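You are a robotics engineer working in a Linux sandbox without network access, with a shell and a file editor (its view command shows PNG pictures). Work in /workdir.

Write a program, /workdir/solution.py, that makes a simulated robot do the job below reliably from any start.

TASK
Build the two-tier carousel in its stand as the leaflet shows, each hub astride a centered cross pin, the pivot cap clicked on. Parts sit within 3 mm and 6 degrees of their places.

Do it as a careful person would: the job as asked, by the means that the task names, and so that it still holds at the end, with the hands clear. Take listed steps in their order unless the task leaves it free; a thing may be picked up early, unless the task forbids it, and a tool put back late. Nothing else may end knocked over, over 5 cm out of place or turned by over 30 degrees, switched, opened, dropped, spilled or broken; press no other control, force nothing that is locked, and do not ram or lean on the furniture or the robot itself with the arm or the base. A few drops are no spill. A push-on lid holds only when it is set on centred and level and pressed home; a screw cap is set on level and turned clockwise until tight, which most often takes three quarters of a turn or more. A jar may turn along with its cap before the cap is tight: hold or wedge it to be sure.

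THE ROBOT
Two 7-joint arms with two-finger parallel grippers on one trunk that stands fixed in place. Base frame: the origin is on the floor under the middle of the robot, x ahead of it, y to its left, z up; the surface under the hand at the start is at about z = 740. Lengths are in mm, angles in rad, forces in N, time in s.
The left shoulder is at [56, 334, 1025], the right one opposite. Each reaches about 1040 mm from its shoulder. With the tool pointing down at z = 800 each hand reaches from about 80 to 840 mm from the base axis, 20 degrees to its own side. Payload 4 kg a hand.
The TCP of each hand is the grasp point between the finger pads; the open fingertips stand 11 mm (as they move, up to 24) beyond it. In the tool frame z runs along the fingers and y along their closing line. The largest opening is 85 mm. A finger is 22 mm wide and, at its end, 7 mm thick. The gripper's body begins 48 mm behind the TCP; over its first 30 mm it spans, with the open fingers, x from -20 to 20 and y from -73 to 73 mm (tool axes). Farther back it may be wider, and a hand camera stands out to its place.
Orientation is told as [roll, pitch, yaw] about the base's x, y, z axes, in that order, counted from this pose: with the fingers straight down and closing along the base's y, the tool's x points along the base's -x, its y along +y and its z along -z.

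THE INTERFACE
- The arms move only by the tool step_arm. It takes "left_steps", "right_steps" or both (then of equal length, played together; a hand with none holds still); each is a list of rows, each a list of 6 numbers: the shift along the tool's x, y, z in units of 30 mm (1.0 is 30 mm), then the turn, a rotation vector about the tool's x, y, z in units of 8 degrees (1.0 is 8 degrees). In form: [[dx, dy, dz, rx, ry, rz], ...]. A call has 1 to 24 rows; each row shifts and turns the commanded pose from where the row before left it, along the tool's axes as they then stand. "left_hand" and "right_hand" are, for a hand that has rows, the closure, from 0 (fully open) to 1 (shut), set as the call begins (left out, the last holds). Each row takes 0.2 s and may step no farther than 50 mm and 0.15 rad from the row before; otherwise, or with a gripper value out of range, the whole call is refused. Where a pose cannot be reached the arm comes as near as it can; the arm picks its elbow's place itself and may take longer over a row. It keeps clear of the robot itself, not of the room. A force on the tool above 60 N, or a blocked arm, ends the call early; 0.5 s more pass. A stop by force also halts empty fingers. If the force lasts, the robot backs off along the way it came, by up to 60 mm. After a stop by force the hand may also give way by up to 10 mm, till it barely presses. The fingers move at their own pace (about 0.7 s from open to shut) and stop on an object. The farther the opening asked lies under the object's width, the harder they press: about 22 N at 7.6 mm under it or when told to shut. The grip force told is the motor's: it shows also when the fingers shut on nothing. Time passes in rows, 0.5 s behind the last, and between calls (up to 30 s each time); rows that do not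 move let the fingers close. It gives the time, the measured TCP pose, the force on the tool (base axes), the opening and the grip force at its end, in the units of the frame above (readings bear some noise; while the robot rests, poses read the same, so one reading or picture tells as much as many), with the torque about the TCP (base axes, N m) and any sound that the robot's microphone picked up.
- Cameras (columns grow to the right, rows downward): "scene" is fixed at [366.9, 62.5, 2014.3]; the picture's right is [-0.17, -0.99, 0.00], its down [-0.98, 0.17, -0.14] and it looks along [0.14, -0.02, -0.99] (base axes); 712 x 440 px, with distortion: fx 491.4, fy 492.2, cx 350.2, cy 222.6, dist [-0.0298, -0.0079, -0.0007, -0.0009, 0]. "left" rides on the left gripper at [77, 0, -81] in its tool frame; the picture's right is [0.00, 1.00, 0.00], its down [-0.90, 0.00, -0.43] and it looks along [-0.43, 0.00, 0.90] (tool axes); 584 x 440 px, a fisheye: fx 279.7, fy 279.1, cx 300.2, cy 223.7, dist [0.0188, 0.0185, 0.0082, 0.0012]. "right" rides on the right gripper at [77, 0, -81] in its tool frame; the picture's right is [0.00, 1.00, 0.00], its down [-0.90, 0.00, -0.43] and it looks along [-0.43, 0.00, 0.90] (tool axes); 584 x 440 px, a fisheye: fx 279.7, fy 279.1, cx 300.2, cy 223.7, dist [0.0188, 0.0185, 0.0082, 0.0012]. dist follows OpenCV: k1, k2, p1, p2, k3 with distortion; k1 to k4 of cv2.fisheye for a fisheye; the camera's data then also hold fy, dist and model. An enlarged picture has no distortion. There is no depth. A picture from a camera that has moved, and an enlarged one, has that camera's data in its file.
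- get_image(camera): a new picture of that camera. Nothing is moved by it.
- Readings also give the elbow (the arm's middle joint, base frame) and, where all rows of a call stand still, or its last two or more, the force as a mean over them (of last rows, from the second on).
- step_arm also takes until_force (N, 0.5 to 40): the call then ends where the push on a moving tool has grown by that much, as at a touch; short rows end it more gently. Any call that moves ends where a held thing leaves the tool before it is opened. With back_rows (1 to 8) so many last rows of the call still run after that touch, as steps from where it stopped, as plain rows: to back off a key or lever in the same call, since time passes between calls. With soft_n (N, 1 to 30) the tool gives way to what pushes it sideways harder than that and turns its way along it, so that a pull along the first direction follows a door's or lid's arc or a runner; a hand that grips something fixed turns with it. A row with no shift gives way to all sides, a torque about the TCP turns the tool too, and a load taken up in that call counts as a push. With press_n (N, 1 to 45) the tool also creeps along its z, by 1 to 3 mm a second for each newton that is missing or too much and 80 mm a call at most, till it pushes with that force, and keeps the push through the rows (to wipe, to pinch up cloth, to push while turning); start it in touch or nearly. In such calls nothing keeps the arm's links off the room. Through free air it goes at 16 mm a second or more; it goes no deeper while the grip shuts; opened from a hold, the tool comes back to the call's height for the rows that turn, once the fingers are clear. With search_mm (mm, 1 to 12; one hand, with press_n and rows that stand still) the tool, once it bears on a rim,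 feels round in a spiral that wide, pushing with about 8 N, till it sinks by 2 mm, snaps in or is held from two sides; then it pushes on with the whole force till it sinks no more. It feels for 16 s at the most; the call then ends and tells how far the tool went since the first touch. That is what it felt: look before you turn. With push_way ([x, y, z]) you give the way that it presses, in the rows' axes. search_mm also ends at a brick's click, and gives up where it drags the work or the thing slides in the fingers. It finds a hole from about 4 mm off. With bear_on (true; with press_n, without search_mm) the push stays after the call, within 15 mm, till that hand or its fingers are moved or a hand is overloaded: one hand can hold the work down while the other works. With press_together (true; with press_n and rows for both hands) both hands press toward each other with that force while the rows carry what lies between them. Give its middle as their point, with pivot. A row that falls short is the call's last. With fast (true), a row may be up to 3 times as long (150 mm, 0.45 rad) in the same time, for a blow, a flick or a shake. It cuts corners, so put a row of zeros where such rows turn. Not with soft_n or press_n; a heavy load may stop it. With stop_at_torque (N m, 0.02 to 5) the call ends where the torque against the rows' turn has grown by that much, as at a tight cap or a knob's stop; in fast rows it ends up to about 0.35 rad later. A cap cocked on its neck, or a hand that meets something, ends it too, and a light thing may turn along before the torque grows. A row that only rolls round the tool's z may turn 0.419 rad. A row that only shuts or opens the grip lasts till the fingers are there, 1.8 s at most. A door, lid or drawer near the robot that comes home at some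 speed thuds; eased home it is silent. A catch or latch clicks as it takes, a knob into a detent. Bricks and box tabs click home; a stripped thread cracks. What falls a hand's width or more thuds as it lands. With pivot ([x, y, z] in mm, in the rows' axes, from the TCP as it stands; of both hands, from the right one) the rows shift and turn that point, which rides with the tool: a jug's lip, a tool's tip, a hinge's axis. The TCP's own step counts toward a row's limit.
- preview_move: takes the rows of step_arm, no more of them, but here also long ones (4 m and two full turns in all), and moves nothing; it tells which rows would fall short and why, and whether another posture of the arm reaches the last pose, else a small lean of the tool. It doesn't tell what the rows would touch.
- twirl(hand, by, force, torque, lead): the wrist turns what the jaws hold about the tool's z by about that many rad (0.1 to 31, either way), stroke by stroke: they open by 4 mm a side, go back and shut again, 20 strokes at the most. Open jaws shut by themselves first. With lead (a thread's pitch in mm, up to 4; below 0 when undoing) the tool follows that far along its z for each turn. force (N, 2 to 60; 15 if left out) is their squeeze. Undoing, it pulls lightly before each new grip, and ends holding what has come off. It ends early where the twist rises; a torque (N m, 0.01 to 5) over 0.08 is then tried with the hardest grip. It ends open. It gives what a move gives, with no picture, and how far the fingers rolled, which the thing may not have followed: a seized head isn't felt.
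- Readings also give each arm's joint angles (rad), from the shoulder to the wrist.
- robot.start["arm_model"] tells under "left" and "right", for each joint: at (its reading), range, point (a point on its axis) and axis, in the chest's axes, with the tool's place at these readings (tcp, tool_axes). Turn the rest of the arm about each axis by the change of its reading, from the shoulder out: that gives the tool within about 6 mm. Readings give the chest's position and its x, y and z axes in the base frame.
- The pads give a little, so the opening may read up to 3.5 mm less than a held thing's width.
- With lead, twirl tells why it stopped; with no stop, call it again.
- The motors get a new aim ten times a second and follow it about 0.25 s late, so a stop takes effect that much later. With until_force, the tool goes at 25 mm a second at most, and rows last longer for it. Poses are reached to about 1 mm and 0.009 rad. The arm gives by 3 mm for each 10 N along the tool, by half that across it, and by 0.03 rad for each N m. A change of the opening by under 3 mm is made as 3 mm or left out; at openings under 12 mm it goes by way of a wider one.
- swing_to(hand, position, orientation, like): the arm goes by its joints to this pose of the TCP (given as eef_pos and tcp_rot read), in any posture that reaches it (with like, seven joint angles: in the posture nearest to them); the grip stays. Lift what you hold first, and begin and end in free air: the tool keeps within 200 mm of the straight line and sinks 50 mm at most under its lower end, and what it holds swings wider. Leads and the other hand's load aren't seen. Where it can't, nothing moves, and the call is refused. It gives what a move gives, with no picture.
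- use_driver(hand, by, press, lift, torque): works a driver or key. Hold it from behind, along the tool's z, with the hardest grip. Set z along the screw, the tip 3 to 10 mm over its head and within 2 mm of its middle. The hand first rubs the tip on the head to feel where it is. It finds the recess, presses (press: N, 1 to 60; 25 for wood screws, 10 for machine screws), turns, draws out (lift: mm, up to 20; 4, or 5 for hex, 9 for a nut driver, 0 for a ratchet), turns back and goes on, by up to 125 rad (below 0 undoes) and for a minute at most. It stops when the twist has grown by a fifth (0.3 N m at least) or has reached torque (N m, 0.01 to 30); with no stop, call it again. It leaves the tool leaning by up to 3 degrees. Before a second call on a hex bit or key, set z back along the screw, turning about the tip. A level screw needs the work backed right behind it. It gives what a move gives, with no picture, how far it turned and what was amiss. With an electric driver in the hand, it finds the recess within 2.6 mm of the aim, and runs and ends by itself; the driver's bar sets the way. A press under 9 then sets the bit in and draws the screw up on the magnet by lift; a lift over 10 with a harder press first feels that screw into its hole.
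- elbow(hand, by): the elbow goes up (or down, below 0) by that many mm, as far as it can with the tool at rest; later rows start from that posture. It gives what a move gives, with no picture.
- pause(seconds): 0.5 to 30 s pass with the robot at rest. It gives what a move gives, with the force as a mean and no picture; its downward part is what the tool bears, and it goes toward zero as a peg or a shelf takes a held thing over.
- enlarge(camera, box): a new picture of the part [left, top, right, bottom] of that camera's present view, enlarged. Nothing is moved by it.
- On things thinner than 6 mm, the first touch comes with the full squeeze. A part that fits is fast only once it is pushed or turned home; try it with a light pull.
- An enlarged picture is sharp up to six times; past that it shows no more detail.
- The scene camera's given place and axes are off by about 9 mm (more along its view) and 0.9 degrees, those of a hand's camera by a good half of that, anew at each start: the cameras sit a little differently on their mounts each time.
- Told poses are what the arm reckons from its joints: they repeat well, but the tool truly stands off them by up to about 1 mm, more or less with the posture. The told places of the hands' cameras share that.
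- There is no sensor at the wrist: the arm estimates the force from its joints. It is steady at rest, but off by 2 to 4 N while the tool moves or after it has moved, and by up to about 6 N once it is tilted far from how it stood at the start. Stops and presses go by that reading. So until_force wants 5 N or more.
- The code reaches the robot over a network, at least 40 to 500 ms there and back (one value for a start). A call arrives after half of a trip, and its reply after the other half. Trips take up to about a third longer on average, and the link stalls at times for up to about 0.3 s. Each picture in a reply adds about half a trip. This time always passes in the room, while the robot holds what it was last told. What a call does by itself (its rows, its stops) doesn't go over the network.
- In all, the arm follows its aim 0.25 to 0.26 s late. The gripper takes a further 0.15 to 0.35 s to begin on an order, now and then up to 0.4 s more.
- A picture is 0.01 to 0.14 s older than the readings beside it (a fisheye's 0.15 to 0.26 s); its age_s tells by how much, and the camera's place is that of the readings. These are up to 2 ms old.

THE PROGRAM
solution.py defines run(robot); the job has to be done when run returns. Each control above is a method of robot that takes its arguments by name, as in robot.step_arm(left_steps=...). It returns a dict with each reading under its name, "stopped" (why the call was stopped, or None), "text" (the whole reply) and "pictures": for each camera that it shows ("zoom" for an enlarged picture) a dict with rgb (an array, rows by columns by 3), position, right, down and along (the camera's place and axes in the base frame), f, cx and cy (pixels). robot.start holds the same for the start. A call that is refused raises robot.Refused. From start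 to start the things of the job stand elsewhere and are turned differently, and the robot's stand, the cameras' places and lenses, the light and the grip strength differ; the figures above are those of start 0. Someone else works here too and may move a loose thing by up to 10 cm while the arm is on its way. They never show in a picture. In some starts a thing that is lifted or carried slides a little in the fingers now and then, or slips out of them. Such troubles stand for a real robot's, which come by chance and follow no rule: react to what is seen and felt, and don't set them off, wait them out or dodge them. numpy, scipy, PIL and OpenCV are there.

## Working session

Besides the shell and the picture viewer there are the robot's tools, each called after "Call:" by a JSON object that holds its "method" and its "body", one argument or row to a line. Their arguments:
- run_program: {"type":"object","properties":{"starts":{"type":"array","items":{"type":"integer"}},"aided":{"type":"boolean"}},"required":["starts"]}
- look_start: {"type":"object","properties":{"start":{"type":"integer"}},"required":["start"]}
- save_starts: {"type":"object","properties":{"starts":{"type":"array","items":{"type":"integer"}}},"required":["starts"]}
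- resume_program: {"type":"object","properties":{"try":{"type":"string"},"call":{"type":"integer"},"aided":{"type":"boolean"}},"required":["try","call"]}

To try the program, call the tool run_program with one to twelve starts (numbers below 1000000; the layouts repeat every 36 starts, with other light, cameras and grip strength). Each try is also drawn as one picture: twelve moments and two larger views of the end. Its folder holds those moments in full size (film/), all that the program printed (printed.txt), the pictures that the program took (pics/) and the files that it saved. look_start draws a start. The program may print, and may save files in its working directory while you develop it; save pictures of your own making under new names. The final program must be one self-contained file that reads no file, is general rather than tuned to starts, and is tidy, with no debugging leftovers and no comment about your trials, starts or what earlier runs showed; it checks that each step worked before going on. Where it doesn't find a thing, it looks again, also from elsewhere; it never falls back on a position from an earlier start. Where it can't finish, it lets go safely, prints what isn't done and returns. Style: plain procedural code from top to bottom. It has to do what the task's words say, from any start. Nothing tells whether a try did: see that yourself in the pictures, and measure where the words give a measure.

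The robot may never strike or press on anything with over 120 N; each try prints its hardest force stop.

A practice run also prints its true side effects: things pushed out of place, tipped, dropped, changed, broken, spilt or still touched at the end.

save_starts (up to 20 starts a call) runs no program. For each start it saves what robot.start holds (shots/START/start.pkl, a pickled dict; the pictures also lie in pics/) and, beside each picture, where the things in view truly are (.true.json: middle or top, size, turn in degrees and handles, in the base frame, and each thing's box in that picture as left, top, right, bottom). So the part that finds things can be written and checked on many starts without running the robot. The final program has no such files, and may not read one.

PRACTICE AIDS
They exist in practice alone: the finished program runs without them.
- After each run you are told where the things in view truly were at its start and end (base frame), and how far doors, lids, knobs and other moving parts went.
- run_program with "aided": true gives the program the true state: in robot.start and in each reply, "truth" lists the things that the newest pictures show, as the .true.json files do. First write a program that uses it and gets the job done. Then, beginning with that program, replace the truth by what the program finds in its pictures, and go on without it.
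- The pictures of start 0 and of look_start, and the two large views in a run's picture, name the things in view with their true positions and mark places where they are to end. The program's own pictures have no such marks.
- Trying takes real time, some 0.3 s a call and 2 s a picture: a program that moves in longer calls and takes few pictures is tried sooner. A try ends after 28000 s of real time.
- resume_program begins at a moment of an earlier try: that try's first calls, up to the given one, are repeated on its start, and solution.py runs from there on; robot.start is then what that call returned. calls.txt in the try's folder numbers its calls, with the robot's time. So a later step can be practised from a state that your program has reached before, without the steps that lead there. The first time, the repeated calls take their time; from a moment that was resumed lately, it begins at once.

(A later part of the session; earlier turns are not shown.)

```bash
cd /workdir && cat src/c_arms.py
```

```text
# ---------------------------------------------------------------- talking to the robot

HANDS = ("right", "left")
ROW_UNITS = np.array([30.0] * 3 + [math.radians(8)] * 3)
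session = {"random": np.random.default_rng(0)}
now, aim, opening = {}, {}, {}
parts, held, fitted, job = {}, {}, {}, {}


class Trouble(Exception):
    """A step did not go as it should."""


class NoWay(Trouble):
    """An arm cannot get to a place."""


class Lost(Trouble):
    """The part in work is not where it was taken to be."""


class Slip(Lost):
    """A part has left the hand."""


def kind_of(name):
    return name.split()[0]


def other_hand(hand):
    return HANDS[hand == "right"]


def call(control, **arguments):
    """Works one of the robot's controls, and returns why it stopped short, if it did."""
    now.update(getattr(session["robot"], control)(**arguments))
    session["at rest"] = control in ("pause", "enlarge")
    job["clicked"] = job.get("clicked") or any(sound in now["text"] for sound in ("snap", "click"))
    for hand, (name, in_hand) in list(held.items()):
        if "left the tool" in now["text"] or now[hand + "_width"] < opening[hand] - 3:
            del held[hand]
            parts[name], aim[hand] = tool(hand) @ in_hand, tool(hand)
            raise Slip("the %s slipped out of the fingers" % name)
    return now["stopped"] or ("out of reach" if "out of reach" in now["text"] else None)


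def rest():
    if not session["at rest"]:
        call("pause", seconds=0.5)


def tool(hand):
    pose = shift(*now[hand + "_eef_pos"])
    pose[:3, :3] = Rotation.from_euler("xyz", now[hand + "_tcp_rot"]).as_matrix()
    return pose @ lean(0)


def joints(hand):
    return np.array(now[hand + "_joint angles"], float)


def move(hand, goal, pace=25.0, **options):
    """Takes the tool straight to a pose, by at most pace mm a row. Returns why it stopped short, if it did."""
    start, way = aim[hand], gap(aim[hand], goal)
    count = max(1, math.ceil(norm(way[:3]) / pace), math.ceil(norm(way[3:]) / 0.1))
    poses = [start @ nudge(way * k / count) for k in range(count + 1)]
    rows = [(gap(a, b) / ROW_UNITS).tolist() for a, b in zip(poses, poses[1:])]
    for first in range(0, count, 24):
        stopped = call("step_arm", **{hand + "_steps": rows[first:first + 24]}, **options)
        if stopped:
            done = np.clip(gap(start, tool(hand))[:3] @ way[:3] / max(way[:3] @ way[:3], 1e-6), 0, 1)
            aim[hand] = start @ nudge(way * done) if "on the row's line" in stopped else tool(hand)
            return stopped
    aim[hand] = goal
    return None


def settle(hand, goal):
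    """Takes the tool gently to a pose, and makes up for it where the arm sags. Returns why it stopped short, if it did."""
    stopped = move(hand, goal, 4, until_force=8)
    for _ in range(0 if stopped else 2):
        rest()
        miss = goal[:3, 3] - tool(hand)[:3, 3]
        if not 1.0 < norm(miss) < 4.0:
            break
        move(hand, shift(*(miss - 0.4 * unit(miss))) @ goal)
        aim[hand] = goal
    return stopped


def grip(hand, width):
    if width != opening[hand]:
        opening[hand] = width
        call("step_arm", **{hand + "_steps": [[0.0] * 6], hand + "_hand": 1 - width / 85})


def look(hand, point, radius, floor=0.0):
    """An enlarged picture of the ball round a point; edges below the floor are taken as hidden."""
    rest()
    lens = session["lenses"][hand]
    ray = carry(inv(tool(hand) @ MOUNT @ nudge(mount_error[hand])), point)
    middle = [lens["cx"], lens["cy"]] + lens["f"] * math.atan2(norm(ray[:2]), ray[2]) * unit(ray[:2])
    half = np.clip(lens["f"] * math.atan(radius / norm(ray)), 48, 170)
    corner = np.clip(middle - half, 0, np.array(lens["rgb"].shape[1::-1]) - 2 * half)
    call("enlarge", camera=hand, box=[int(v) for v in np.r_[corner, corner + 2 * half]])
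    picture, where = now["pictures"]["zoom"], tool(hand)
    axes = np.transpose([picture["right"], picture["down"], picture["along"]])
    where[:3, :3] = Rotation.from_matrix(axes @ MOUNT[:3, :3].T).as_matrix()
    return dict(hand=hand, tool=where, width=now[hand + "_width"], f=picture["f"], centre=np.array([picture["cx"], picture["cy"]]),
                image=np.log(picture["rgb"].astype(np.float32) + 12), floor=floor,
                load=[(kind_of(held[hand][0]), where @ held[hand][1])] if hand in held else [])


# ---------------------------------------------------------------- planning the arms' ways

ARM_RADIUS = 52.0
TRUNK = solid([((-400, -120, 0), (0, 120, 2000)), ((0, -390, 0), (115, -275, 1060)), ((0, 275, 0), (115, 390, 1060))])
LEAFLET = solid([((0, -1000, 0), (500, 1000, 330))])
PIN_RESTS = solid([((-9, -15, z), (9, 0, z + 6)) for z in (-25, 19)])
arms, furniture = {}, [(TRUNK, np.eye(4))]


def learn_arm(hand, start):
    told = start["arm_model"][hand]
    chest = shift(*start["chest position"])
    chest[:3, :3] = np.transpose(start["chest axes"])
    points, axes = carry(chest, told["point"]), unit(np.array(told["axis"]) @ chest[:3, :3].T)
    twists = np.zeros((7, 4, 4))
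    twists[:, :3, :3] = np.cross(np.eye(3), axes[:, None])
    twists[:, :3, 3] = np.cross(points, axes)
    end = shift(*told["tcp"])
    end[:3, :3] = Rotation.from_matrix(np.transpose(told["tool_axes"])).as_matrix()
    arms[hand] = dict(at=np.array(told["at"]), range=np.array(told["range"]), points=points, axes=axes, twists=twists, tool=chest @ end)


def forward(hand, q):
    """Tool poses, joint places and joint axes for a batch of joint angles."""
    arm = arms[hand]
    angle = (np.atleast_2d(q) - arm["at"])[..., None, None]
    frames = np.eye(4) + np.sin(angle) * arm["twists"] + (1 - np.cos(angle)) * (arm["twists"] @ arm["twists"])
    for joint in range(1, 7):
        frames[:, joint] = frames[:, joint - 1] @ frames[:, joint]
    points, axes = (np.einsum("njab,jb->nja", frames[..., :3, :3], arm[key]) for key in ("points", "axes"))
    return frames[:, -1] @ arm["tool"], points + frames[..., :3, 3], axes


def solve(hand, q, goals, rounds):
    """Joint angles near q for the goals, with the elbow up, and whether they reach them."""
    readiness = np.array([1, 1, 1, 1, 2, 2, 6])
    for _ in range(rounds):
        poses, points, axes = forward(hand, q)
        twist = Rotation.from_matrix(goals[:, :3, :3] @ poses[:, :3, :3].transpose(0, 2, 1)).as_rotvec()
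        error = np.c_[(goals[:, :3, 3] - poses[:, :3, 3]) / 300, twist]
        effect = np.concatenate([np.cross(axes, poses[:, None, :3, 3] - points) / 300, axes], 2)
        eased = effect * readiness[:, None]
        step = (eased @ np.linalg.solve(effect.transpose(0, 2, 1) @ eased + 2e-3 * np.eye(6), error[..., None]))[..., 0]
        q = q + step / np.maximum(1, 1.5 * np.abs(step).max(1, keepdims=True))
        q[:, [1, 3]] = np.maximum(q[:, [1, 3]], [-0.6, 0.05])
    return q, norm(error, axis=1) < 0.004


def arm_spine(points):
    """Points along the middle of the upper arm, the forearm and the wrist."""
    ends = np.stack([points[:, 2], points[:, 3], points[:, 5], points[:, 5] + 1.05 * (points[:, 6] - points[:, 5])], 1)
    share = np.linspace(0, 1, 8)[:, None, None]
    return (ends[:, None, :-1] * (1 - share) + ends[:, None, 1:] * share).reshape(len(points), -1, 3)


def clearance(hand, q, width, load=None, skip=(), floor=FOAM_Z):
    """How near the arm, the hand and its load (name, pose in the hand) come to other things: a row a posture, a column a thing."""
    poses, points, _ = forward(hand, q)
    body = hand_skin(width)
    if load:
        body = np.vstack([body, carry(load[1], MODELS[kind_of(load[0])]["skin"])])
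    spine = arm_spine(points)
    cloud = np.concatenate([spine, body @ poses[:, :3, :3].transpose(0, 2, 1) + poses[:, None, :3, 3]], 1)
    girth = np.r_[np.full(spine.shape[1], ARM_RADIUS), np.where(body[:, 2] < -45, 4, 0)]
    low, high = cloud.min(1) - 2 * ARM_RADIUS, cloud.max(1) + 2 * ARM_RADIUS
    room = [(cloud[..., 2] - floor - girth).min(1)]
    for shape, pose in furniture + [(MODELS[kind_of(name)], pose) for name, pose in parts.items() if name not in skip]:
        free = np.full(cloud.shape[:2], 2 * ARM_RADIUS)
        if np.any(np.all((low < pose[:3, 3] + shape["size"]) & (high > pose[:3, 3] - shape["size"]), 1)):
            near = np.abs(cloud - pose[:3, 3]).max(-1) < shape["size"] + 2 * ARM_RADIUS
            free[near] = distance(shape, pose, cloud[near])
        room.append((free - girth).min(1))
    other = other_hand(hand)
    if other not in skip:
        wrist = carry(tool(other), [(0, 0, -20), (0, 0, -75), (40, 0, -115)])
        other_spine = np.vstack([arm_spine(forward(other, joints(other))[1])[0], wrist])
        room.append((cKDTree(other_spine).query(cloud, distance_upper_bound=200)[0] - 1.5 * ARM_RADIUS - girth).min(1))
    return np.minimum(np.transpose(room), ARM_RADIUS)


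def slack(hand, q):
    """How far each posture is from the ends of the joints' ranges and from a stretched elbow."""
    limits = arms[hand]["range"]
    return np.minimum(np.minimum(q - limits[:, 0], limits[:, 1] - q).min(1) - 0.08, q[:, 3] - 0.3)


def postures(hand, ways, width, skip=(), floor=FOAM_Z):
    """For each way (tool poses passed in turn): the best posture to begin it in, and its ease, 0 if there is none."""
    ways, arm = np.array(ways), arms[hand]
    swivel = np.tile([-1.0, -0.5, 0, 0.5, 1.0], len(ways))
    goals = np.repeat(ways, 5, 0)
    wrist = goals[:, 0, :3, 3] - 309 * goals[:, 0, :3, 2] - arm["points"][1]
    q = np.tile([0, 0.7, 0, 1.4, 0, 1.0, 0], (len(goals), 1))
    q[:, 0], q[:, 2] = arm["axes"][0, 2] * np.arctan2(wrist[:, 1], wrist[:, 0]) + swivel, 0.8 * swivel
    q = (solve(hand, q, goals[:, 0], 16)[0] + math.pi) % (2 * math.pi) - math.pi
    passed, margin = [], np.full(len(q), 0.4)
    for goal in goals.transpose(1, 0, 2, 3):
        q, reached = solve(hand, q, goal, 6)
        margin = np.min([margin, slack(hand, q), np.abs(q[:, 5]) + 0.05, np.where(reached, 1, -1)], 0)
        passed.append(q)
    ease = np.maximum(margin / 0.4, 0)
    if ease.any():
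        room = np.min([clearance(hand, q[ease > 0], width, None, skip, floor) for q in passed], (0, 2))
        ease[ease > 0] *= np.clip(room / 25, 0, 1) ** 0.5
    ease *= np.exp(-0.1 * np.abs(swivel) - 0.08 * np.abs(passed[0] - joints(hand)).max(1))
    best = ease.reshape(-1, 5).argmax(1) + 5 * np.arange(len(ways))
    return passed[0][best], ease[best]


def farthest(hand, poses):
    """The last in a row of poses, leading away from the present one, that the arm gets to without coming close to anything."""
    poses = np.array([aim[hand], *poses])
    q, reached = solve(hand, np.tile(joints(hand), (len(poses), 1)), poses, 8)
    room = clearance(hand, q, opening[hand], held.get(hand))
    free = reached & (slack(hand, q) > -0.1) & np.all(room > np.minimum(room[0] - 1, 8), 1)
    return poses[np.argmin(np.r_[free[1:], False])]


def waypoints(hand, ends):
    """Postures to pass through: backed off from either end, raised from there, and scattered between the two."""
    random = session["random"]
    exits = np.array(list(product((0, 1), (0, 55, 120), (0, 60, 130, 220, 330))))
    share = np.r_[exits[:, 0], np.clip(random.uniform(-0.2, 1.2, 210), 0, 1)][:, None]
    between = ends[0] + share * (ends[1] - ends[0])
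    poses = forward(hand, between)[0]
    poses[:30, :3, 3] += np.outer(exits[:, 2], [0, 0, 1]) - exits[:, 1:2] * poses[:30, :3, 2]
    poses[30:, :3, 3] += random.uniform([-160, -130, -60], [100, 130, 380], (210, 3))
    scattered = between[140:] + random.normal([0, -0.15, 0, 0, 0, 0, 0], [0.2, 0.2, 0.2, 0.2, 0.4, 0.4, 0.4], (100, 7))
    return np.vstack([solve(hand, between[:140], poses[:140], 10)[0], scattered])


def passable(hand, a, b, needed):
    """Whether the straight joint move from a to b keeps near a straight line and leaves the room needed."""
    q = np.linspace(a, b, 4 + int(np.abs(a - b) @ [35, 35, 25, 25, 15, 15, 6]))
    places = forward(hand, q)[0][:, :3, 3]
    return (norm(places - np.linspace(places[0], places[-1], len(q)), axis=1).max() < 150
            and places[:, 2].min() > places[[0, -1], 2].min() - 35
            and all(np.all(clearance(hand, some, opening[hand], held.get(hand)) > needed) for some in (q[2::5], q)))


def route(hand, goal):
    """Postures that lead from the present one to the goal by straight joint moves that touch nothing; none if no way is found."""
    ends = np.array([joints(hand), goal])
    nodes = waypoints(hand, ends)
    nodes = np.vstack([ends, nodes[slack(hand, nodes) > 0]])
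    room = clearance(hand, nodes, opening[hand], held.get(hand))
    usable = np.all(room > np.clip(room[:2].min(0) - 2, 10, 28), 1)
    usable[:2] = True
    nodes, room = nodes[usable], room[usable]
    apart = np.abs(nodes[:, None] - nodes)
    length = apart.max(-1) + 0.3 * apart[..., :4].sum(-1)
    tight = np.maximum(0, 30 - room.min(1)) / 15
    cleared, blocked = np.zeros((2, *length.shape), bool)
    for _ in range(300):
        risk = (0.03 * blocked.sum(0)[:, None] * apart[..., :6].max(-1) ** 2 + tight[:, None]) * ~cleared
        before, path = dijkstra((0.5 + length + risk + risk.T) * ~blocked, indices=1, return_predecessors=True)[1], [0]
        if before[0] < 0:
            break
        while path[-1] != 1:
            path.append(before[path[-1]])
        legs = [leg for leg in zip(path, path[1:]) if not cleared[leg]]
        if not legs:
            return nodes[path]
        a, b = max(legs, key=lambda leg: risk[leg] + risk[leg[::-1]])
        verdict = cleared if passable(hand, nodes[a], nodes[b], np.minimum(24, np.minimum(room[a], room[b]) - 3)) else blocked
        verdict[a, b] = verdict[b, a] = True
    return []


def swing(hand, posture, goal=None, splits=4):
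    """One straight joint move. A long one, or one that the arm refuses, is made in halves."""
    pose = forward(hand, posture)[0][0] if goal is None else goal
    if np.abs(posture - joints(hand)).max() < 1.8 or not splits:
        angles = Rotation.from_matrix((pose @ lean(0))[:3, :3]).as_euler("xyz")
        try:
            stopped = call("swing_to", hand=hand, position=pose[:3, 3].tolist(), orientation=angles.tolist(), like=posture.tolist())
        except session["robot"].Refused:
            if not splits:
                raise Trouble("the %s arm refuses its way" % hand)
        else:
            aim[hand] = tool(hand) if stopped else pose
            if stopped:
                raise Trouble("the %s arm was stopped on its way: %s" % (hand, stopped))
            return
    swing(hand, (joints(hand) + posture) / 2, None, splits - 1)
    swing(hand, posture, goal, splits - 1)


def begin(hand, ways, liking=1.0, **surroundings):
    """Swings the arm, round whatever is in between, to the start of the easiest of these ways. Returns that way's number."""
    q, ease = postures(hand, ways, opening[hand], **surroundings)
    ease *= liking
    if ease.max() <= 0:
        raise NoWay("a place is out of the %s arm's reach" % hand)
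    for _ in range(8):
        best = np.argmax(ease)
        session["path"] = route(hand, q[best])
        if len(session["path"]):
            for node in session["path"][1:-1]:
                swing(hand, node)
            swing(hand, q[best], ways[best][0])
            return best
        ease[np.abs(q - q[best]).max(1) < 0.6] /= 2
    raise NoWay("there is no free way for the %s arm" % hand)


def handier(ways, liking=1.0):
    """The hand that follows one of these ways most easily. The other one is taken out of its way."""
    hand = max(HANDS, key=lambda hand: np.max(postures(hand, ways, opening[hand], HANDS)[1] * liking))
    park(other_hand(hand))
    return hand


def park(hand):
    place = shift(300, 520 if hand == "left" else -520, 1080)
    if hand not in held and norm(tool(hand)[:3, 3] - place[:3, 3]) > 20:
        begin(hand, [[place @ turn(z=k * math.pi / 4) @ lean(0)] for k in range(8)])
```

```bash
cd /workdir && cat src/d_find.py
```

```text
# ---------------------------------------------------------------- finding the parts

SEEN, CLEARLY = 0.3, 0.4


def overlook(hand, point, height=310.0):
    """A picture from above of what lies round a point."""
    choices = [(turn(z=k * math.pi) @ way, math.exp(-2 * abs(tilt)))
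               for k in range(2) for tilt in (0.0, 0.2, -0.2, 0.4, -0.4, 0.6, -0.6) for way in (turn(y=tilt), turn(x=tilt))]
    begin(hand, [[shift(*point) @ way @ lean(0) @ shift(z=-height)] for way, _ in choices], np.array([liking for _, liking in choices]))
    return look(hand, point, 300)


def level_grid(low, high, z, pitch):
    x, y = np.meshgrid(np.arange(low[0], high[0], pitch), np.arange(low[1], high[1], pitch))
    return np.dstack([x, y, np.full_like(x, z)])


def paleness(image):
    """0 on the wood, about 0.4 on the foam and about 1 on the parts, whatever the shadows."""
    blue = cv2.GaussianBlur(image[..., 2] - image[..., 0], (0, 0), 1.0)
    return np.clip((blue - np.percentile(blue, 10)) / 0.45, 0, 1.4)


def unexplained(view, name=None):
    """The paleness of a picture, with the known parts blotted out, except for the one named."""
    pale = paleness(view["image"])
    for other, pose in parts.items():
        pixels, depth = project(view, carry(pose, MODELS[kind_of(other)]["runs"]))
        if other != name and np.any(depth > 30):
            cv2.fillConvexPoly(pale, cv2.convexHull(np.round(pixels[depth > 30]).astype(np.int32)), 0.3)
    return pale


def speckle(view):
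    grey = view["image"].mean(-1)
    grain = np.abs(grey - cv2.GaussianBlur(grey, (0, 0), 2.0))
    return cv2.medianBlur(np.clip(grain * 3000, 0, 255).astype(np.uint8), 9) * (paleness(view["image"]) < 0.75) / np.float32(255)


def mosaic(views, grid, layer):
    """A map of what a layer of the pictures shows at the grid's points, mostly as seen from straight above."""
    total, weights = np.zeros(grid.shape[:2], np.float32), np.full(grid.shape[:2], 1e-12, np.float32)
    for view in views:
        pixels = project(view, grid)[0]
        weight = unit(camera_pose(view)[:3, 3] - grid)[..., 2] ** 40 * past_fingers(view, grid)
        total += weight * sample(layer(view), pixels)
        weights += weight
    return total / weights


def outlines(lying, views, low, high, count):
    """The poses, clearest first, at which the views show a pale patch as long and wide as these edge points, each with its contrast."""
    pitch = 1.5
    middle, half = (lying.min(0) + lying.max(0)) / 2, np.ptp(lying[:, :2], axis=0) / 2
    grid = level_grid(low, high, middle[2], pitch)
    pale = mosaic(views, grid, unexplained)
    size = pale.shape[::-1]
    side = int(math.hypot(*size))
    depth = np.clip(half, 3, 7)
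    beyond = 4 + 0.12 * np.ptp(lying[:, 2])
    angles = np.arange(0, math.pi, np.clip(0.7 * (half.min() + 2) / half.max(), 0.05, 0.2))
    scores = []
    for angle in angles:
        onto = cv2.getRotationMatrix2D((size[0] / 2, size[1] / 2), math.degrees(angle), 1)
        onto[:, 2] += (side - np.array(size)) / 2
        turned, steps = cv2.warpAffine(pale, onto, (side, side), borderMode=cv2.BORDER_REPLICATE), []
        for axis in (0, 1):
            length = 2 * max(half[1 - axis] - 0.6 * half[axis], 0.4 * half[1 - axis], 1.5)
            strips = cv2.blur(turned, tuple(int(v / pitch) | 1 for v in np.roll([depth[axis], length], axis)))
            inner, outer = round((half[axis] - depth[axis] / 2 - 0.5) / pitch), round((half[axis] + beyond) / pitch)
            steps += [np.roll(strips, way * inner, 1 - axis) - np.roll(strips, way * outer, 1 - axis) for way in (1, -1)]
        scores.append(cv2.warpAffine(reduce(np.minimum, steps) / 2 + sum(steps) / 8, onto, size, flags=cv2.WARP_INVERSE_MAP))
    best, found = np.max(scores, 0), []
    for _ in range(count):
        row, column = np.unravel_index(best.argmax(), best.shape)
        if best[row, column] < 0.18:
            break
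        angle = angles[np.argmax([score[row, column] for score in scores])]
        found.append((shift(*grid[row, column, :2]) @ turn(z=angle) @ shift(*-middle[:2]), best[row, column]))
        best[np.all(np.abs(carry(inv(found[-1][0]), grid) - middle)[..., :2] < half + 12, -1)] = 0
    return found


def past_fingers(view, points):
    pixels = project(view, points)[0]
    return in_picture(view, pixels) & (pixels[..., 1] - view["centre"][1] < 0.17 * view["f"])


def yaws(kind, resting):
    """The turns by which a resting part may differ from the heading of its outline, and how closely one of them is right."""
    if kind == "pole":
        return (0, math.pi), 0.02
    if kind in ("pin", "partition") or (kind in ("collar", "cap") and abs(resting[2, 2]) > 0.99):
        return (0,), 0.05
    return np.arange(0, QUARTER if abs(resting[2, 2]) > 0.99 else 2 * math.pi, 0.27), 0.15


def sightings(kinds, resting, views, low, high, count):
    """Up to count parts, of these like-sized kinds, that rest so (a pose at x = y = 0) between low and high and are not yet known.

    Each is told as its pose and its support for each of the kinds. The last view is the present one: what it shows is enlarged.
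    """
    floor = SOCKET_Z - 20 if kinds == ["socket"] else floor_under(kinds[0], resting)
    lying = carry(resting, MODELS[kinds[0]]["runs"].reshape(-1, 3))
    lying = lying[lying[:, 2] > floor - 1]
    found = []
    for place, contrast in outlines(lying, views, low, high, count + 12):
        middle = shift(*carry(place, (lying.min(0) + lying.max(0)) / 2))
        if len(found) == count or any(distance(shape, pose, middle[:3, 3]) < 0 for shape, pose in furniture[:2]):
            continue
        near = sorted(views, key=lambda view: norm(project(view, middle[:3, 3])[0] - 292))
        near = [dict(view, floor=floor) for view in near[:2]]
        spun, play = yaws(kinds[0], resting)
        guesses = [middle @ turn(z=spin) @ inv(middle) @ place @ resting for spin in spun]
        balls = [focus(kinds[0], guess) for guess in guesses[:dict(tray=0, pole=2).get(kinds[0], 1)]]
        closer = [look(views[-1]["hand"], point, radius + 10, floor) for point, radius in balls if past_fingers(views[-1], point)]
        fits, spread = {}, [4, 4, 0.7, 0.005, 0.005, play]
        for kind in kinds:
            pose = max((fit(kind, guess, closer or near[:1], spread, middle) for guess in guesses), key=lambda result: result[1])[0]
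            pose, support = fit(kind, pose, closer or near, np.multiply(spread, 0.5), middle)
            fits[kind] = pose, support - max(0, 0.33 - contrast)
        if clearness(fits) > SEEN:
            found.append(fits)
    return found


def clearness(fits):
    return max(support for _, support in fits.values())


def calibrate(hand, spot):
    """Finds how a camera sits on its mount, from the speckles of the foam round a spot as several poses show them.

    Tells whether it saw enough of them.
    """
    stops = [(0, 0, -95, 0, 0, 0.9), (0, 0, -95, 0, 0, 0), (0, 0, -95, 0, 0, -0.9), (0, 0, -200, 0, 0, -0.9), (0, 0, -200, 0, 0, 0.9),
             (-30, 50, -135, 0, 0, 0), (30, -50, -135, 0, 0, 0), (0, 0, -120, 0, 0.4, 0), (0, 0, -120, 0, -0.3, 0)]
    outward = spot - arms[hand]["points"][1]
    above = [shift(*spot) @ turn(z=math.atan2(outward[1], outward[0])) @ lean(tilt) @ turn(z=math.pi) for tilt in (0.1, 0.3, 0.5)]
    ways, views = [[pose @ nudge(stop) for stop in stops] for pose in above], []
    for pose in ways[begin(hand, ways, np.array([1, 0.8, 0.6]))]:
        move(hand, pose, 45)
        views.append(look(hand, spot, 0.5 * norm(pose[:3, 3] - spot) + 40))
    grid, sift, marks = level_grid(spot - 100, spot + 100, FOAM_Z, 0.4), cv2.SIFT_create(1500, contrastThreshold=0.02), []
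    for view in views:
        grey = np.exp(sample(view["image"], project(view, grid)[0])).mean(-1)
        keys, codes = sift.detectAndCompute(np.clip(grey * 100 / np.median(grey), 0, 255).astype(np.uint8), None)
        points = grid[0, 0] + 0.4 * np.array([(*key.pt, 0) for key in keys])
        marks.append((points, project(view, points)[0], codes))
    pairs = []
    for i, j in combinations(range(len(views)), 2):
        found = cv2.BFMatcher().knnMatch(marks[i][2], marks[j][2], k=2)
        same = np.array([(a.queryIdx, a.trainIdx) for a, b in found if a.distance < 0.7 * b.distance], int).reshape(-1, 2)
        if len(same) >= 15:
            apart = marks[i][0][same[:, 0]] - marks[j][0][same[:, 1]]
            same = same[norm(apart - np.median(apart, 0), axis=1) < 4]
        if len(same) >= 15:
            same = same[::max(1, len(same) // 80)]
            pairs.append((views[i], marks[i][1][same[:, 0]], views[j], marks[j][1][same[:, 1]]))
    if len(pairs) < 12:
        return False

    def on_foam(view, pixels, z):
        camera = camera_pose(view)
        rays = np.c_[(pixels - view["centre"]) / view["f"], np.ones(len(pixels))] @ camera[:3, :3].T
        return (camera[:2, 3] + rays[:, :2] * (z - camera[2, 3]) / rays[:, 2:]).ravel()

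    def mismatch(x):
        mount_error[hand] = x[:6]
        z = FOAM_Z + x[6]
        return np.concatenate([on_foam(a, in_a, z) - on_foam(b, in_b, z) for a, in_a, b, in_b in pairs] + [np.full(50, 0.3 * x[6])])

    mount_error[hand] = least_squares(mismatch, np.zeros(7), loss="soft_l1", f_scale=0.3, x_scale=[1, 1, 1] + [0.005] * 3 + [1]).x[:6]
    return True


TABLE_LOW, TABLE_HIGH = (170, -760), (900, 660)
SURVEY = {"left": ((400, 330), (720, 140), (720, 400)), "right": ((400, -130), (400, -480), (720, -480), (720, -150))}
LYING = turn(x=QUARTER)
RESTINGS = dict(
    tray=[shift(z=TABLE_Z)], socket=[shift(z=SOCKET_Z)], partition=[shift(z=771)],
    pole=[shift(z=z) @ LYING for z in (781.5, FOAM_Z + POLE_R, TABLE_Z + POLE_R)],
    pin=[shift(z=z) @ LYING for z in (775, FOAM_Z + 3, TABLE_Z + 3)],
    **dict.fromkeys(("hub", "collar", "cap"), [shift(z=FOAM_Z), shift(z=TABLE_Z)]))
TOPPLES = dict(partition=[LYING], cap=[LYING, turn(x=2.26)], collar=[turn(x=2.32), turn(x=math.pi)],
               hub=[LYING @ turn(z=roll) for roll in (0, 0.52, -0.52)] + [turn(x=2.16), turn(x=math.pi)])
STOCK = [(["tray"], 2), (["socket"], 1), (["pole"], 1), (["partition"], 8), (["hub", "collar"], 2), (["pin"], 2), (["cap"], 1)]


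def survey():
    """Looks the table over, calibrates both cameras on the foam mats and notes where the parts are."""
    views, mats = [], {}
    for hand, side in (("left", 1), ("right", -1)):
        park(other_hand(hand))
        own = [overlook(hand, np.array([x, y, FOAM_Z])) for x, y in SURVEY[hand]]
        grid = level_grid(TABLE_LOW, TABLE_HIGH, FOAM_Z, 3)
        foam = cv2.blur(mosaic(own, grid, speckle), (31, 61)) * (side * grid[..., 1] > 0)
        mats[hand] = grid[foam > 0.75 * foam.max()].mean(0)
        furniture[1:] = [(LEAFLET, shift(mats[hand][0] + 85, 0, TABLE_Z) @ turn(y=0.47))]
        if not any(calibrate(hand, mats[hand] + aside) for aside in ((0, 0, 0), (-25, 50, 0), (-25, -50, 0))):
            raise Trouble("the %s camera cannot be calibrated" % hand)
        views += own + [overlook(hand, mats[hand], 280)]
    seen = []
    for kinds, count in STOCK:
        seen.append(sightings(kinds, RESTINGS[kinds[0]][0], views, TABLE_LOW, TABLE_HIGH, count * len(kinds)))
        enrol(kinds, count, seen[-1])
    for (kinds, count), found in zip(STOCK, seen):
        while len(found) < count * len(kinds):
            found.append(search(kinds, mats["left" if kinds == ["partition"] else "right"]))
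            enrol(kinds, count, found)
    furniture.extend((PIN_RESTS, parts[name]) for name in ("pin 1", "pin 2"))
    across = math.atan2(parts["pole"][0, 2], -parts["pole"][1, 2])
    for name in ("hub 1", "hub 2"):
        parts[name] = squared(parts[name], across)


def enrol(kinds, count, found):
    """Gives the parts found their kinds, by their looks, and their numbers, by their places."""
    found = sorted(found, key=lambda fits: fits[kinds[-1]][1] - fits[kinds[0]][1])
    for kind, some in zip(kinds, (found[:count], found[count:])):
        poses = sorted((fits[kind][0] for fits in some), key=lambda pose: pose[0, 3] if kind == "pin" else -pose[1, 3])
        for number, pose in enumerate(poses, 1):
            parts[kind if count == 1 else "%s %d" % (kind, number)] = pose


def squared(pose, bearing):
    """The pose of a square part, turned by quarters so that it heads nearest to a bearing."""
    return pose @ turn(z=QUARTER * round((bearing - heading(pose)) / QUARTER))


def look_down(point):
    """A picture from above by a hand that is free."""
    hand = other_hand(*held) if held else "left" if point[1] > 0 else "right"
    park(other_hand(hand))
    return overlook(hand, point, 280)


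def middle_of(kind, pose):
    return carry(pose, (MODELS[kind]["skin"].min(0) + MODELS[kind]["skin"].max(0)) / 2)


def restings(kind):
    """The poses, at x = y = 0, in which a part is laid out or may come to rest after a fall."""
    return RESTINGS[kind] + [shift(z=floor - lowest(kind, pose)) @ pose for pose in TOPPLES.get(kind, []) for floor in (FOAM_Z, TABLE_Z)]


def on_table(view, kind, pose):
    """Whether mostly wood and foam surround a part, rather than the floor."""
    radius = 25 + np.ptp(MODELS[kind]["skin"], axis=0).max() / 2
    around = middle_of(kind, pose) + np.array([[carry(spin, (radius, 0, 0)) for spin in spins(24)]])
    return np.mean(sample(unexplained(view), project(view, around)[0]) < 0.7) > (0.7 if toppled(kind, pose) else 0.4)


def search(kinds, spot, *missed):
    """Looks for a part that is not yet known: round a spot from three sides, and then all over the table.

    A sighting counts for less the farther off it is, and at places where a close look has missed the part.
    """
    def merit(fits):
        place = middle_of(kinds[0], fits[kinds[0]][0])
        return clearness(fits) - norm(place - spot) / 8000 - 0.05 * sum(norm(place - miss) < 25 for miss in missed)

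    spots, found = [np.array([x, y, FOAM_Z]) for hand in HANDS for x, y in SURVEY[hand]], []
    near = [np.r_[spot[:2] + aside, FOAM_Z] for aside in ((0, 0), (-40, -90), (-40, 90))]
    for number, point in enumerate(near + sorted(spots, key=lambda point: norm(point - spot))):
        try:
            views = [look_down(point)]
        except NoWay:
            continue
        seen = [fits for resting in restings(kinds[0]) for fits in sightings(kinds, resting, views, point - 260, point + 260, 2)]
        found += [fits for fits in seen if on_table(views[0], kinds[0], fits[kinds[0]][0])]
        if found and max(map(merit, found)) > (CLEARLY if number < 2 else SEEN):
            return max(found, key=merit)
    raise Trouble("a %s is not to be found" % " or ".join(kinds))


def refind(name):
    """Finds a loose part that is not where it was."""
    kind, last = kind_of(name), parts.pop(name)
    job.setdefault(name, []).append(middle_of(kind, last))
    try:
        pose = search([kind], *job[name])[kind][0]
        if kind == "pole" and pose[:3, 2] @ last[:3, 2] < 0:
            pose = pose @ shift(z=POLE_TOP - FOOT) @ turn(y=math.pi)
        last = squared(pose, heading(last)) if kind in ("hub", "socket") else pose
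    finally:
        parts[name] = last


def trace(name, views):
    """Moves a fallen pole or pin to where it best covers a pale streak in the views, and tells whether there is one."""
    sections, ends, swerve = dict(pin=([(-30, 31, 3)], [-PIN_HALF, PIN_HALF], 0.25),
                                  pole=([(-40, 0, 7.5), (5, 90, POLE_R)], [-FOOT], 0.1))[kind_of(name)]
    probes = [(along, side * (radius + step), -np.sign(step)) for low, high, radius in sections for along in range(low, high, 6)
              for side in (1, -1) for step in (-2.5, -0.8, 0.8, 2.5)]
    probes += [(end + np.sign(end) * (2 + step), 0, -3 * np.sign(step)) for end in ends for step in (-6, -2, 2, 6)]
    along, across, weights = np.transpose(probes)
    pales = [np.minimum(unexplained(view, name), 0.9) for view in views]
    tries = np.zeros((1, 6))
    for scale in np.geomspace(1, 0.02, 8):
        tries = np.resize(tries, (6000, 6)) + scale * session["random"].normal(0, [15, 15, 15, swerve, swerve, 0], (6000, 6))
        origins = carry(parts[name], tries[:, None, :3])
        axes = Rotation.from_rotvec(tries[:, 3:]).apply([0, 0, 1])[:, None] @ parts[name][:3, :3].T
        contrast = np.zeros(len(tries))
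        for view, pale in zip(views, pales):
            points = origins + along[:, None] * axes + across[:, None] * unit(np.cross(axes, origins - camera_pose(view)[:3, 3]))
            contrast += sample(pale, project(view, points)[0]) @ weights / weights.clip(0).sum() / len(views)
        tries = tries[np.argsort(-contrast)[:40]]
    if contrast.max() > 0.25:
        parts[name] = parts[name] @ nudge(tries[0])
    return contrast.max() > 0.25


def riders(name):
    return [rider for other, base in fitted.items() if base == name for rider in [other] + riders(other)]


def displace(name, change):
    """Notes that a part has moved, together with what sits on it."""
    for moved in [name] + riders(name):
        parts[moved] = change @ parts[moved]


def refind_stand():
    """Looks from above whether the stand has moved."""
    if not fitted:
        refind("socket")
        return
    top = ["socket", *[name for name in fitted if kind_of(name) == "tray"]][-1]
    view = dict(look_down(parts[top][:3, 3]), floor=parts[top][2, 3] - 20)
    pose, support = max((fit(kind_of(top), shift(x, y) @ parts[top], [view], [4, 4, 0.3, 0.001, 0.001, 0.04], None, [("pole", parts["pole"])])
                         for x, y in product((0, -15, 15), repeat=2)), key=lambda result: result[1])
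    if support > SEEN:
        displace("socket", pose @ inv(parts[top]))
```

```bash
cd /workdir && sed -n 1,330p src/e_handle.py
```

```text
# ---------------------------------------------------------------- handling the parts

LEAN = math.radians(42)
WIDTHS = dict(pole=19.0, pin=6.0, hub=30.0, tray=62.0, partition=5.0, collar=32.0, cap=27.0)
SPANS = dict(hub=(56.0, 11.5), collar=(58.0, 2.0), cap=(27.0, 7.0), partition=(50.0, 0.0))
ALONG_PIN = np.array([[0, 1, 0, 0], [0, 0, 1, 0], [1, 0, 0, 0], [0, 0, 0, 1.0]])
HOVER = 55.0
LET_GO = dict(pole=0.0, pin=21.5, hub=0.0, tray=0.0, partition=1.0, collar=0.5, cap=0.5)


def width_of(kind):
    """How wide the part in work is where it is gripped."""
    return SPANS[kind][0] if job["toppled"] else WIDTHS[kind]


def jaw_room(kind):
    return width_of(kind) + (16 if kind in ("partition", "pin") else 20)


def pinch(kind, x, z, tilt=LEAN):
    """The tool's pose when the lowest corner of the fingers, shut on a part, is at x and z."""
    return shift(x, 0, z) @ lean(tilt) @ shift(-11 * np.sign(tilt), 0, -fingertip(WIDTHS[kind]))


def grasps(name):
    """The tool poses, in the part's frame, by which it can be held, each with a liking for it."""
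    kind, pose = kind_of(name), parts.get(name)

    def deepest(z):
        return max(1.4, carry(pose, (0, 0, z))[2] - floor_under(kind, pose) - 0.8)

    if kind == "pole":
        down, depth = math.atan2(-pose[2, 1], -pose[2, 0]), 8.0 if job["upset"] else 3.6
        return [(turn(z=down + roll) @ pinch(kind, -min(depth, deepest(z)), z, tilt), (1 - 2 * abs(abs(roll) - 0.4)) * (z / 95) ** 2)
                for roll in (0, 0.12, -0.12, 0.25, -0.25, 0.4, -0.4, 0.55, -0.55)
                for z, tilt in ((95, 0.785), (95, 0.68), (80, 0.9), (68, 1.0))]
    if kind == "pin":
        return [(end @ turn(z=roll) @ ALONG_PIN @ pinch(kind, x, -share * min(8.5, deepest(x * end[2, 2]))),
                 (1 - abs(roll)) * share ** 2 / (1 + abs(x + 7) / 3))
                for end in (np.eye(4), turn(y=math.pi)) for roll in (0, 0.2, -0.2, 0.35, -0.35) for x in (-2, -7, -13, -19) for share in (1, 0.65)]
    if kind == "partition":
        return [(spin @ pinch(kind, x - 5 * np.sign(tilt), 5, tilt), (1 - (x / 48) ** 2) * (1 - 0.3 * abs(tilt)))
                for spin in spins(2) for x in (0, 25, -25, 38, -38) for tilt in (0, 0.12, -0.12, 0.25, -0.25, 0.5, -0.5, 0.72, -0.72)]
    count, x, z = dict(hub=(4, -0.2, 18.0), tray=(4, -1.3, 6.5), collar=(24, 0, 5.2), cap=(24, 0, 2.7))[kind]
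    return [(spin @ pinch(kind, x, z), 1.0) for spin in spins(count)]


def rough_grasps(name):
    """The same for a toppled part. It is held from below or by one end, so that the other hand has room for the proper grasp."""
    kind, pose = kind_of(name), parts[name]
    (width, level), flat, options = SPANS[kind], kind == "partition", []
    bearing = heading(pose) if flat else math.atan2(pose[1, 2], pose[0, 2])
    for spin, end, tilt in product(spins(2 if flat else 8), (36, -36) if flat else (0,), (0,) if flat else (0, 0.3, -0.3, 0.6, -0.6)):
        point = carry(pose, (end, 0, level))
        depth = min(6, (point[2] - floor_under(kind, pose) - 1 - 11 * math.sin(abs(tilt))) / math.cos(tilt))
        grasp = inv(pose) @ shift(*point) @ turn(z=bearing) @ spin @ lean(tilt) @ shift(z=depth - fingertip(width))
        if flat or (abs(grasp[2, 1]) < 0.1 and grasp[2, 2] > 0.45):
            options.append((grasp, 1.0 if flat else grasp[2, 2] * (1 - abs(tilt))))
    return options


def last_grasp(kind, grasp):
    """Where the tool is, in a part's frame, when that has gone all the way in. A pin is then held by its end."""
    if kind == "pin":
        return shift(*-grasp[:3, 3]) @ grasp @ inv(lean(LEAN)) @ pinch(kind, -7 - LET_GO[kind], -8.5)
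    return shift(z=LET_GO[kind]) @ grasp


def site(name):
    """Where a part belongs: the part that takes it, its possible poses on that, and its gates, which are the distances from
    there at which it has to enter something."""
    kind, number = kind_of(name), int((name.split() + [1])[1]) - 1
    hole = HOLES[number // 4 if kind == "partition" else number]
    if kind == "pole":
        return "socket", spins(2), [FOOT]
    if kind == "pin":
        rolls = (0, 0.35, -0.35, 0.7, -0.7)
        return "pole", [shift(z=hole) @ spin @ turn(x=roll) @ inv(ALONG_PIN) @ end for spin in spins(2) for roll in rolls
                        for end in (np.eye(4), turn(y=math.pi))], [PIN_HALF + POLE_R]
    if kind == "partition":
        slot = turn(z=(0, 2, 1, 3)[number % 4] * QUARTER) @ shift(SLOT_R, 0, TRAY_FLOOR + 25)
        return "tray %d" % (number // 4 + 1), [slot @ spin for spin in spins(2)], [TRAY_TOP - TRAY_FLOOR]
    if kind == "tray":
        hub = inv(parts["pole"]) @ parts["hub %d" % (number + 1)]
        seat = shift(*carry(hub, (0, 0, HUB_FLANGE))) @ turn(z=heading(hub))
        return "pole", [seat @ spin for spin in spins(4)], [POLE_TOP - seat[2, 3], HUB_TOP - HUB_FLANGE]
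    hub = hole + 3 - HUB_SLOT
    height, count = dict(hub=(hub, 2), collar=(hub + HUB_FLANGE + TRAY_FLOOR + 50, 24), cap=(POLE_TOP - CAP_BORE, 24))[kind]
    return "pole", [shift(z=height) @ spin for spin in spins(count)], [POLE_TOP - height] + [HUB_SLOT] * (kind == "hub")


def outward(kind, seat, in_hand):
    """The direction in which a held part comes away from its seat."""
    return seat[:3, 2] * (np.sign(inv(in_hand)[2, 3]) if kind == "pin" else 1)


def withdrawn(kind, seat, in_hand, back):
    """The tool's pose while the part that it holds is still that far from its seat."""
    return shift(*back * outward(kind, seat, in_hand)) @ seat @ inv(in_hand)


def backed_off(kind, pose, back):
    """The tool's pose when it has left a fitted part: straight up from a partition, otherwise along the fingers."""
    return shift(z=back) @ pose if kind == "partition" else pose @ shift(z=-back)


def placing_way(kind, seat, in_hand, gates):
    way = [withdrawn(kind, seat, in_hand, back) for back in np.linspace(gates[0] + 22, LET_GO[kind], 2 + int(gates[0] / 70))]
    return way + [backed_off(kind, way[-1], 50)]


def taking_way(name, grasp):
    return [shift(z=HOVER) @ parts[name] @ grasp, parts[name] @ grasp]


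def placing_ease(hand, name, options):
    """How easily the hand fits a part that it holds by each of these grasps."""
    kind, (base, seats, gates) = kind_of(name), site(name)
    ways = [placing_way(kind, parts[base] @ seat, inv(grasp), gates) for grasp in options for seat in seats]
    return postures(hand, ways, jaw_room(kind), (name, *HANDS))[1].reshape(len(options), -1).max(1)


def choose(name):
    """How well the better hand serves both for taking a part and for fitting it; that hand, its grasps, and a liking for each."""
    kind = kind_of(name)
    job["toppled"] = toppled(kind, parts[name])
    options, liking = map(np.array, zip(*(rough_grasps if job["toppled"] else grasps)(name)))
    for failed in job.get("shunned", []):
        liking *= [0.2 if norm(gap(failed, parts[name] @ grasp)[3:]) < 0.5 else 1 for grasp in options]
    floor = floor_under(kind, parts[name])
    best = (0, None, None, None)
    for hand in HANDS:
        taking = postures(hand, [taking_way(name, grasp) for grasp in options], jaw_room(kind), (name, *HANDS), floor)[1]
        able = [k for k in np.argsort(-taking * liking)[:max(3, 170 // len(site(name)[1]))] if taking[k] > 0]
        if able:
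            placing = liking[able] * (1 if job["toppled"] else placing_ease(hand, name, options[able]))
            merit = np.max(taking[able] * placing) * (1.0 if (hand == "left") == (parts[name][1, 3] > 0) else 0.6)
            best = max(best, (merit, hand, options[able], placing), key=lambda choice: choice[0])
    return best


def plan_holes():
    """The socket takes the pole either way round; its frame is turned to the way that suits both the pole and the pins."""
    lying, merits = parts["pole"], []
    sockets = [parts["socket"], parts["socket"] @ turn(z=QUARTER)]
    for socket in sockets:
        parts.update(socket=socket, pole=socket)
        pins = min(choose("pin 1")[0], choose("pin 2")[0])
        parts["pole"] = lying
        merits.append(pins * choose("pole")[0] ** 0.5)
    parts["socket"] = sockets[np.argmax(merits)]


# ---------------------------------------------------------------- measuring at close range

PLAY = dict(socket=[2, 2, 0.7, 0.001, 0.001, 0.02], pole=[1.2, 1.2, 0.4, 0.003, 0.003, 0.01], tray=[1.5, 1.5, 1, 0.012, 0.012, 0.02])


def refit(kind, guess, views, spread, basis, others):
    """A fit near the guess, or one farther off where that is clearly better."""
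    near = fit(kind, guess, views, spread, basis, others)
    far = fit(kind, guess, views, np.multiply(spread, 4), basis, others)
    if far[1] > near[1] + 0.03:
        far = fit(kind, far[0], views, spread, basis, others)
    return far if far[1] > near[1] + 0.07 else near


def upsets(kind, pose):
    """Other poses in which a part that has fallen may lie and look much the same."""
    if kind == "partition":
        return [pose @ shift(-5 * end, 0, 7 * abs(end)) @ turn(y=0.125 * end) @ turn(x=side) for end in (0, 1, -1) for side in (0, 0.1, -0.1)]
    return [pose @ turn(z=roll) for roll in np.arange(-1.5, 1.6, 0.25) if kind == "pole"]


def levelled(name):
    """The base's axes at a part's telling features."""
    return shift(*focus(kind_of(name), parts[name])[0])


def neighbours(name, point):
    """The things that may hide some of a part from a camera that looks at this point."""
    return [(kind_of(other), pose) for other, pose in parts.items() if other != name and distance(MODELS[kind_of(other)], pose, point) < 150]


def measure(name, views, spread, basis=None, needed=SEEN, elsewhere=()):
    """Refits a part to the views, and tells whether it was seen there. It may also be at one of the poses listed elsewhere."""
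    others = neighbours(name, carry(views[0]["tool"], (40, 0, -20)))
    results = [refit(kind_of(name), guess, views, spread, basis, others) for guess in [parts[name], *elsewhere]]
    pose, support = max(results, key=lambda result: result[1] + 0.05 * (result is results[0]))
    if support > needed:
        displace(name, pose @ inv(parts[name]))
    return support > needed


def pads(hand):
    """A frame, in the tool's, between the finger pads and level with the held part."""
    name, in_hand = held[hand]
    return shift(z=fingertip(width_of(kind_of(name))) - 10) @ turn(y=math.atan2(in_hand[0, 2], in_hand[2, 2]))


def measure_load(hand, view):
    """Refits the held part in the hand, and tells whether it was seen there. A partition shows only its edge."""
    name, in_hand = held[hand]
    kind = kind_of(name)
    others = [(kind_of(other), inv(view["tool"]) @ parts[other]) for other in ("pole", "socket") if other in parts]
    spread = [0.01, 0.3, 0.01, 0.004, 0.0001, 0.004] if kind == "partition" else [0.6, 0.3, 1.5, 0.004, 0.015, 0.03 if kind == "pole" else 0.004]
    pose, support = refit(kind, in_hand, [dict(view, tool=np.eye(4), floor=-1000, load=[])], spread, pads(hand), others)
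    if support > SEEN:
        held[hand] = (name, pose)
    return support > SEEN


def witness(hand):
    """The other hand looks from the side how a pin or a partition lies in the fingers, which their own camera sees end on."""
    (name, in_hand), other = held[hand], other_hand(hand)
    kind, base, where = kind_of(name), site(name)[0], tool(hand)
    point = carry(where @ in_hand, (0, 0, -15 * (kind == "partition")))
    choices = list(product((0, math.pi), (0, 0.35, -0.35, 0.7, -0.7), (1.0, 1.2), (170, 280, 420)))
    bearing = math.atan2(where[1, 1], where[0, 1])
    try:
        begin(other, [[shift(*point) @ turn(z=bearing + side + aslant) @ lean(tilt) @ shift(z=-far)] for side, aslant, tilt, far in choices],
              np.array([math.exp(-abs(aslant) - far / 500) for _, aslant, _, far in choices]))
    except NoWay:
        return
    view = look(other, point, 90)
    seen, support = fit(kind_of(base), parts[base], [view], [1.5, 1.5, 1.5, 0.001, 0.001, 0.001], None, neighbours(base, point))
    if support > SEEN:
        view["tool"] = parts[base] @ inv(seen) @ view["tool"]
    pose, support = refit(kind, where @ in_hand, [view], [1.5, 0.05, 2.5, 0.001, 0.03, 0.001], where @ pads(hand), neighbours(name, point))
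    if support > SEEN:
        held[hand] = (name, inv(where) @ pose)
    for posture in session["path"][-2::-1]:
        swing(other, posture)


def stereo(hand, point, radius, floor=0.0, reach=30, orbit=False):
    """Two pictures of a point, from left and right of where the tool is; in an orbit the tool turns round the point."""
    def aside(share):
        return shift(*point) @ turn(z=0.17 * share) @ shift(*-point) @ aim[hand] if orbit else aim[hand] @ shift(y=reach * share)

    views = []
    for pose in [farthest(hand, [aside(side * k / 3) for k in (1, 2, 3)]) for side in (1, -1)]:
        move(hand, pose)
        views.append(look(hand, point, radius, floor))
    return views


def close_up(hand, name):
    """Two pictures of a part that lies under the fingers. They open wide for a partition, so that both its ends show."""
    kind, middle = kind_of(name), aim[hand]
    grip(hand, 85 if kind == "partition" else jaw_room(kind))
    views = stereo(hand, *focus(kind, parts[name]), floor_under(kind, parts[name]), 60 if kind == "pole" and job["upset"] else 30)
    move(hand, middle)
    grip(hand, jaw_room(kind))
    return views


# ---------------------------------------------------------------- taking and fitting a part

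TRIES = [(0, 0, 0), (0, 0, 0), (1, 0, 0), (-1, 0, 0), (0, 0, 1), (0, 0, -1), (0, 0.8, 0), (0, -0.8, 0), (2, 0, 0), (-2, 0, 0), (0, 0, 2), (0, 0, -2)]


def take(hand, name, grasp):
    """Shuts the fingers, which are round the part."""
    width = width_of(kind_of(name))
    offset = gap(tool(hand), parts[name] @ grasp)
    grip(hand, max(0.0, width - 10))
    if not -3.5 < now[hand + "_width"] - width < 1.5:
        raise Trouble("the fingers missed the %s" % name)
    opening[hand] = round(now[hand + "_width"])
    held[hand] = (name, shift(offset[0], 0, offset[2]) @ inv(grasp))
    del parts[name]
    fitted.pop(name, None)


def release(hand):
    name, in_hand = held.pop(hand)
    parts[name] = tool(hand) @ in_hand
    grip(hand, jaw_room(kind_of(name)))


def hover(name):
    """Brings open fingers over a loose part and measures it there. Returns the hand and its grasp."""
    kind = kind_of(name)
    if kind == "pole":
        plan_holes()
    best = choose(name)
    twin = max(other for other in parts if kind_of(other) == kind and other not in fitted)
    if best[0] < 0.1 and twin != name:
        parts[name], parts[twin] = parts[twin], parts[name]
        second = choose(name)
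        if second[0] > 2 * best[0]:
            best = second
        else:
            parts[name], parts[twin] = parts[twin], parts[name]
    merit, hand, options, liking = best
    job["toppled"] = toppled(kind, parts[name])
    if not merit:
        raise Lost("neither hand can take the %s to its place" % name)
    park(other_hand(hand))
    grip(hand, jaw_room(kind))
    ways = [taking_way(name, grasp) for grasp in options]
    grasp = options[begin(hand, ways, liking, skip=[name], floor=floor_under(kind, parts[name]))]
    views = close_up(hand, name)
    if job["upset"]:
        seen = ((kind not in ("pole", "pin") or trace(name, views))
                and measure(name, views, [2, 2, 1.5, 0.03, 0.03, 0.025], levelled(name), CLEARLY, upsets(kind, parts[name])))
    else:
        tilt = 0.02 if kind in ("partition", "pole") else 0.003
        seen = measure(name, views, [2, 2, 0.7, tilt, tilt, 0.025], levelled(name), CLEARLY)
    if not seen:
        raise Lost("the %s is not where it was" % name)
    return hand, grasp


def fetch(name):
    """Picks a loose part up. If it lies much otherwise than was thought, the grasp is chosen anew."""
    kind, expected = kind_of(name), parts[name]
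    hand, grasp = hover(name)
    if np.any(np.abs(gap(expected, parts[name])) > [6, 6, 6, 0.15, 0.15, 0.15]):
        hand, grasp = hover(name)
    point, radius = focus(kind, parts[name])
    try:
        for height in (30, 0):
            goal = shift(z=height) @ parts[name] @ grasp
            if move(hand, goal, 5, until_force=7) if height else settle(hand, goal):
                raise Trouble("the fingers met something at the %s" % name)
            view = look(hand, point, radius, floor_under(kind, parts[name]))
            if not measure(name, [view], [0.5, 0.5, 0.4, 0.003, 0.003, 0.005], levelled(name), SEEN if kind == "pole" else CLEARLY):
                raise Lost("the %s is no longer under the fingers" % name)
```

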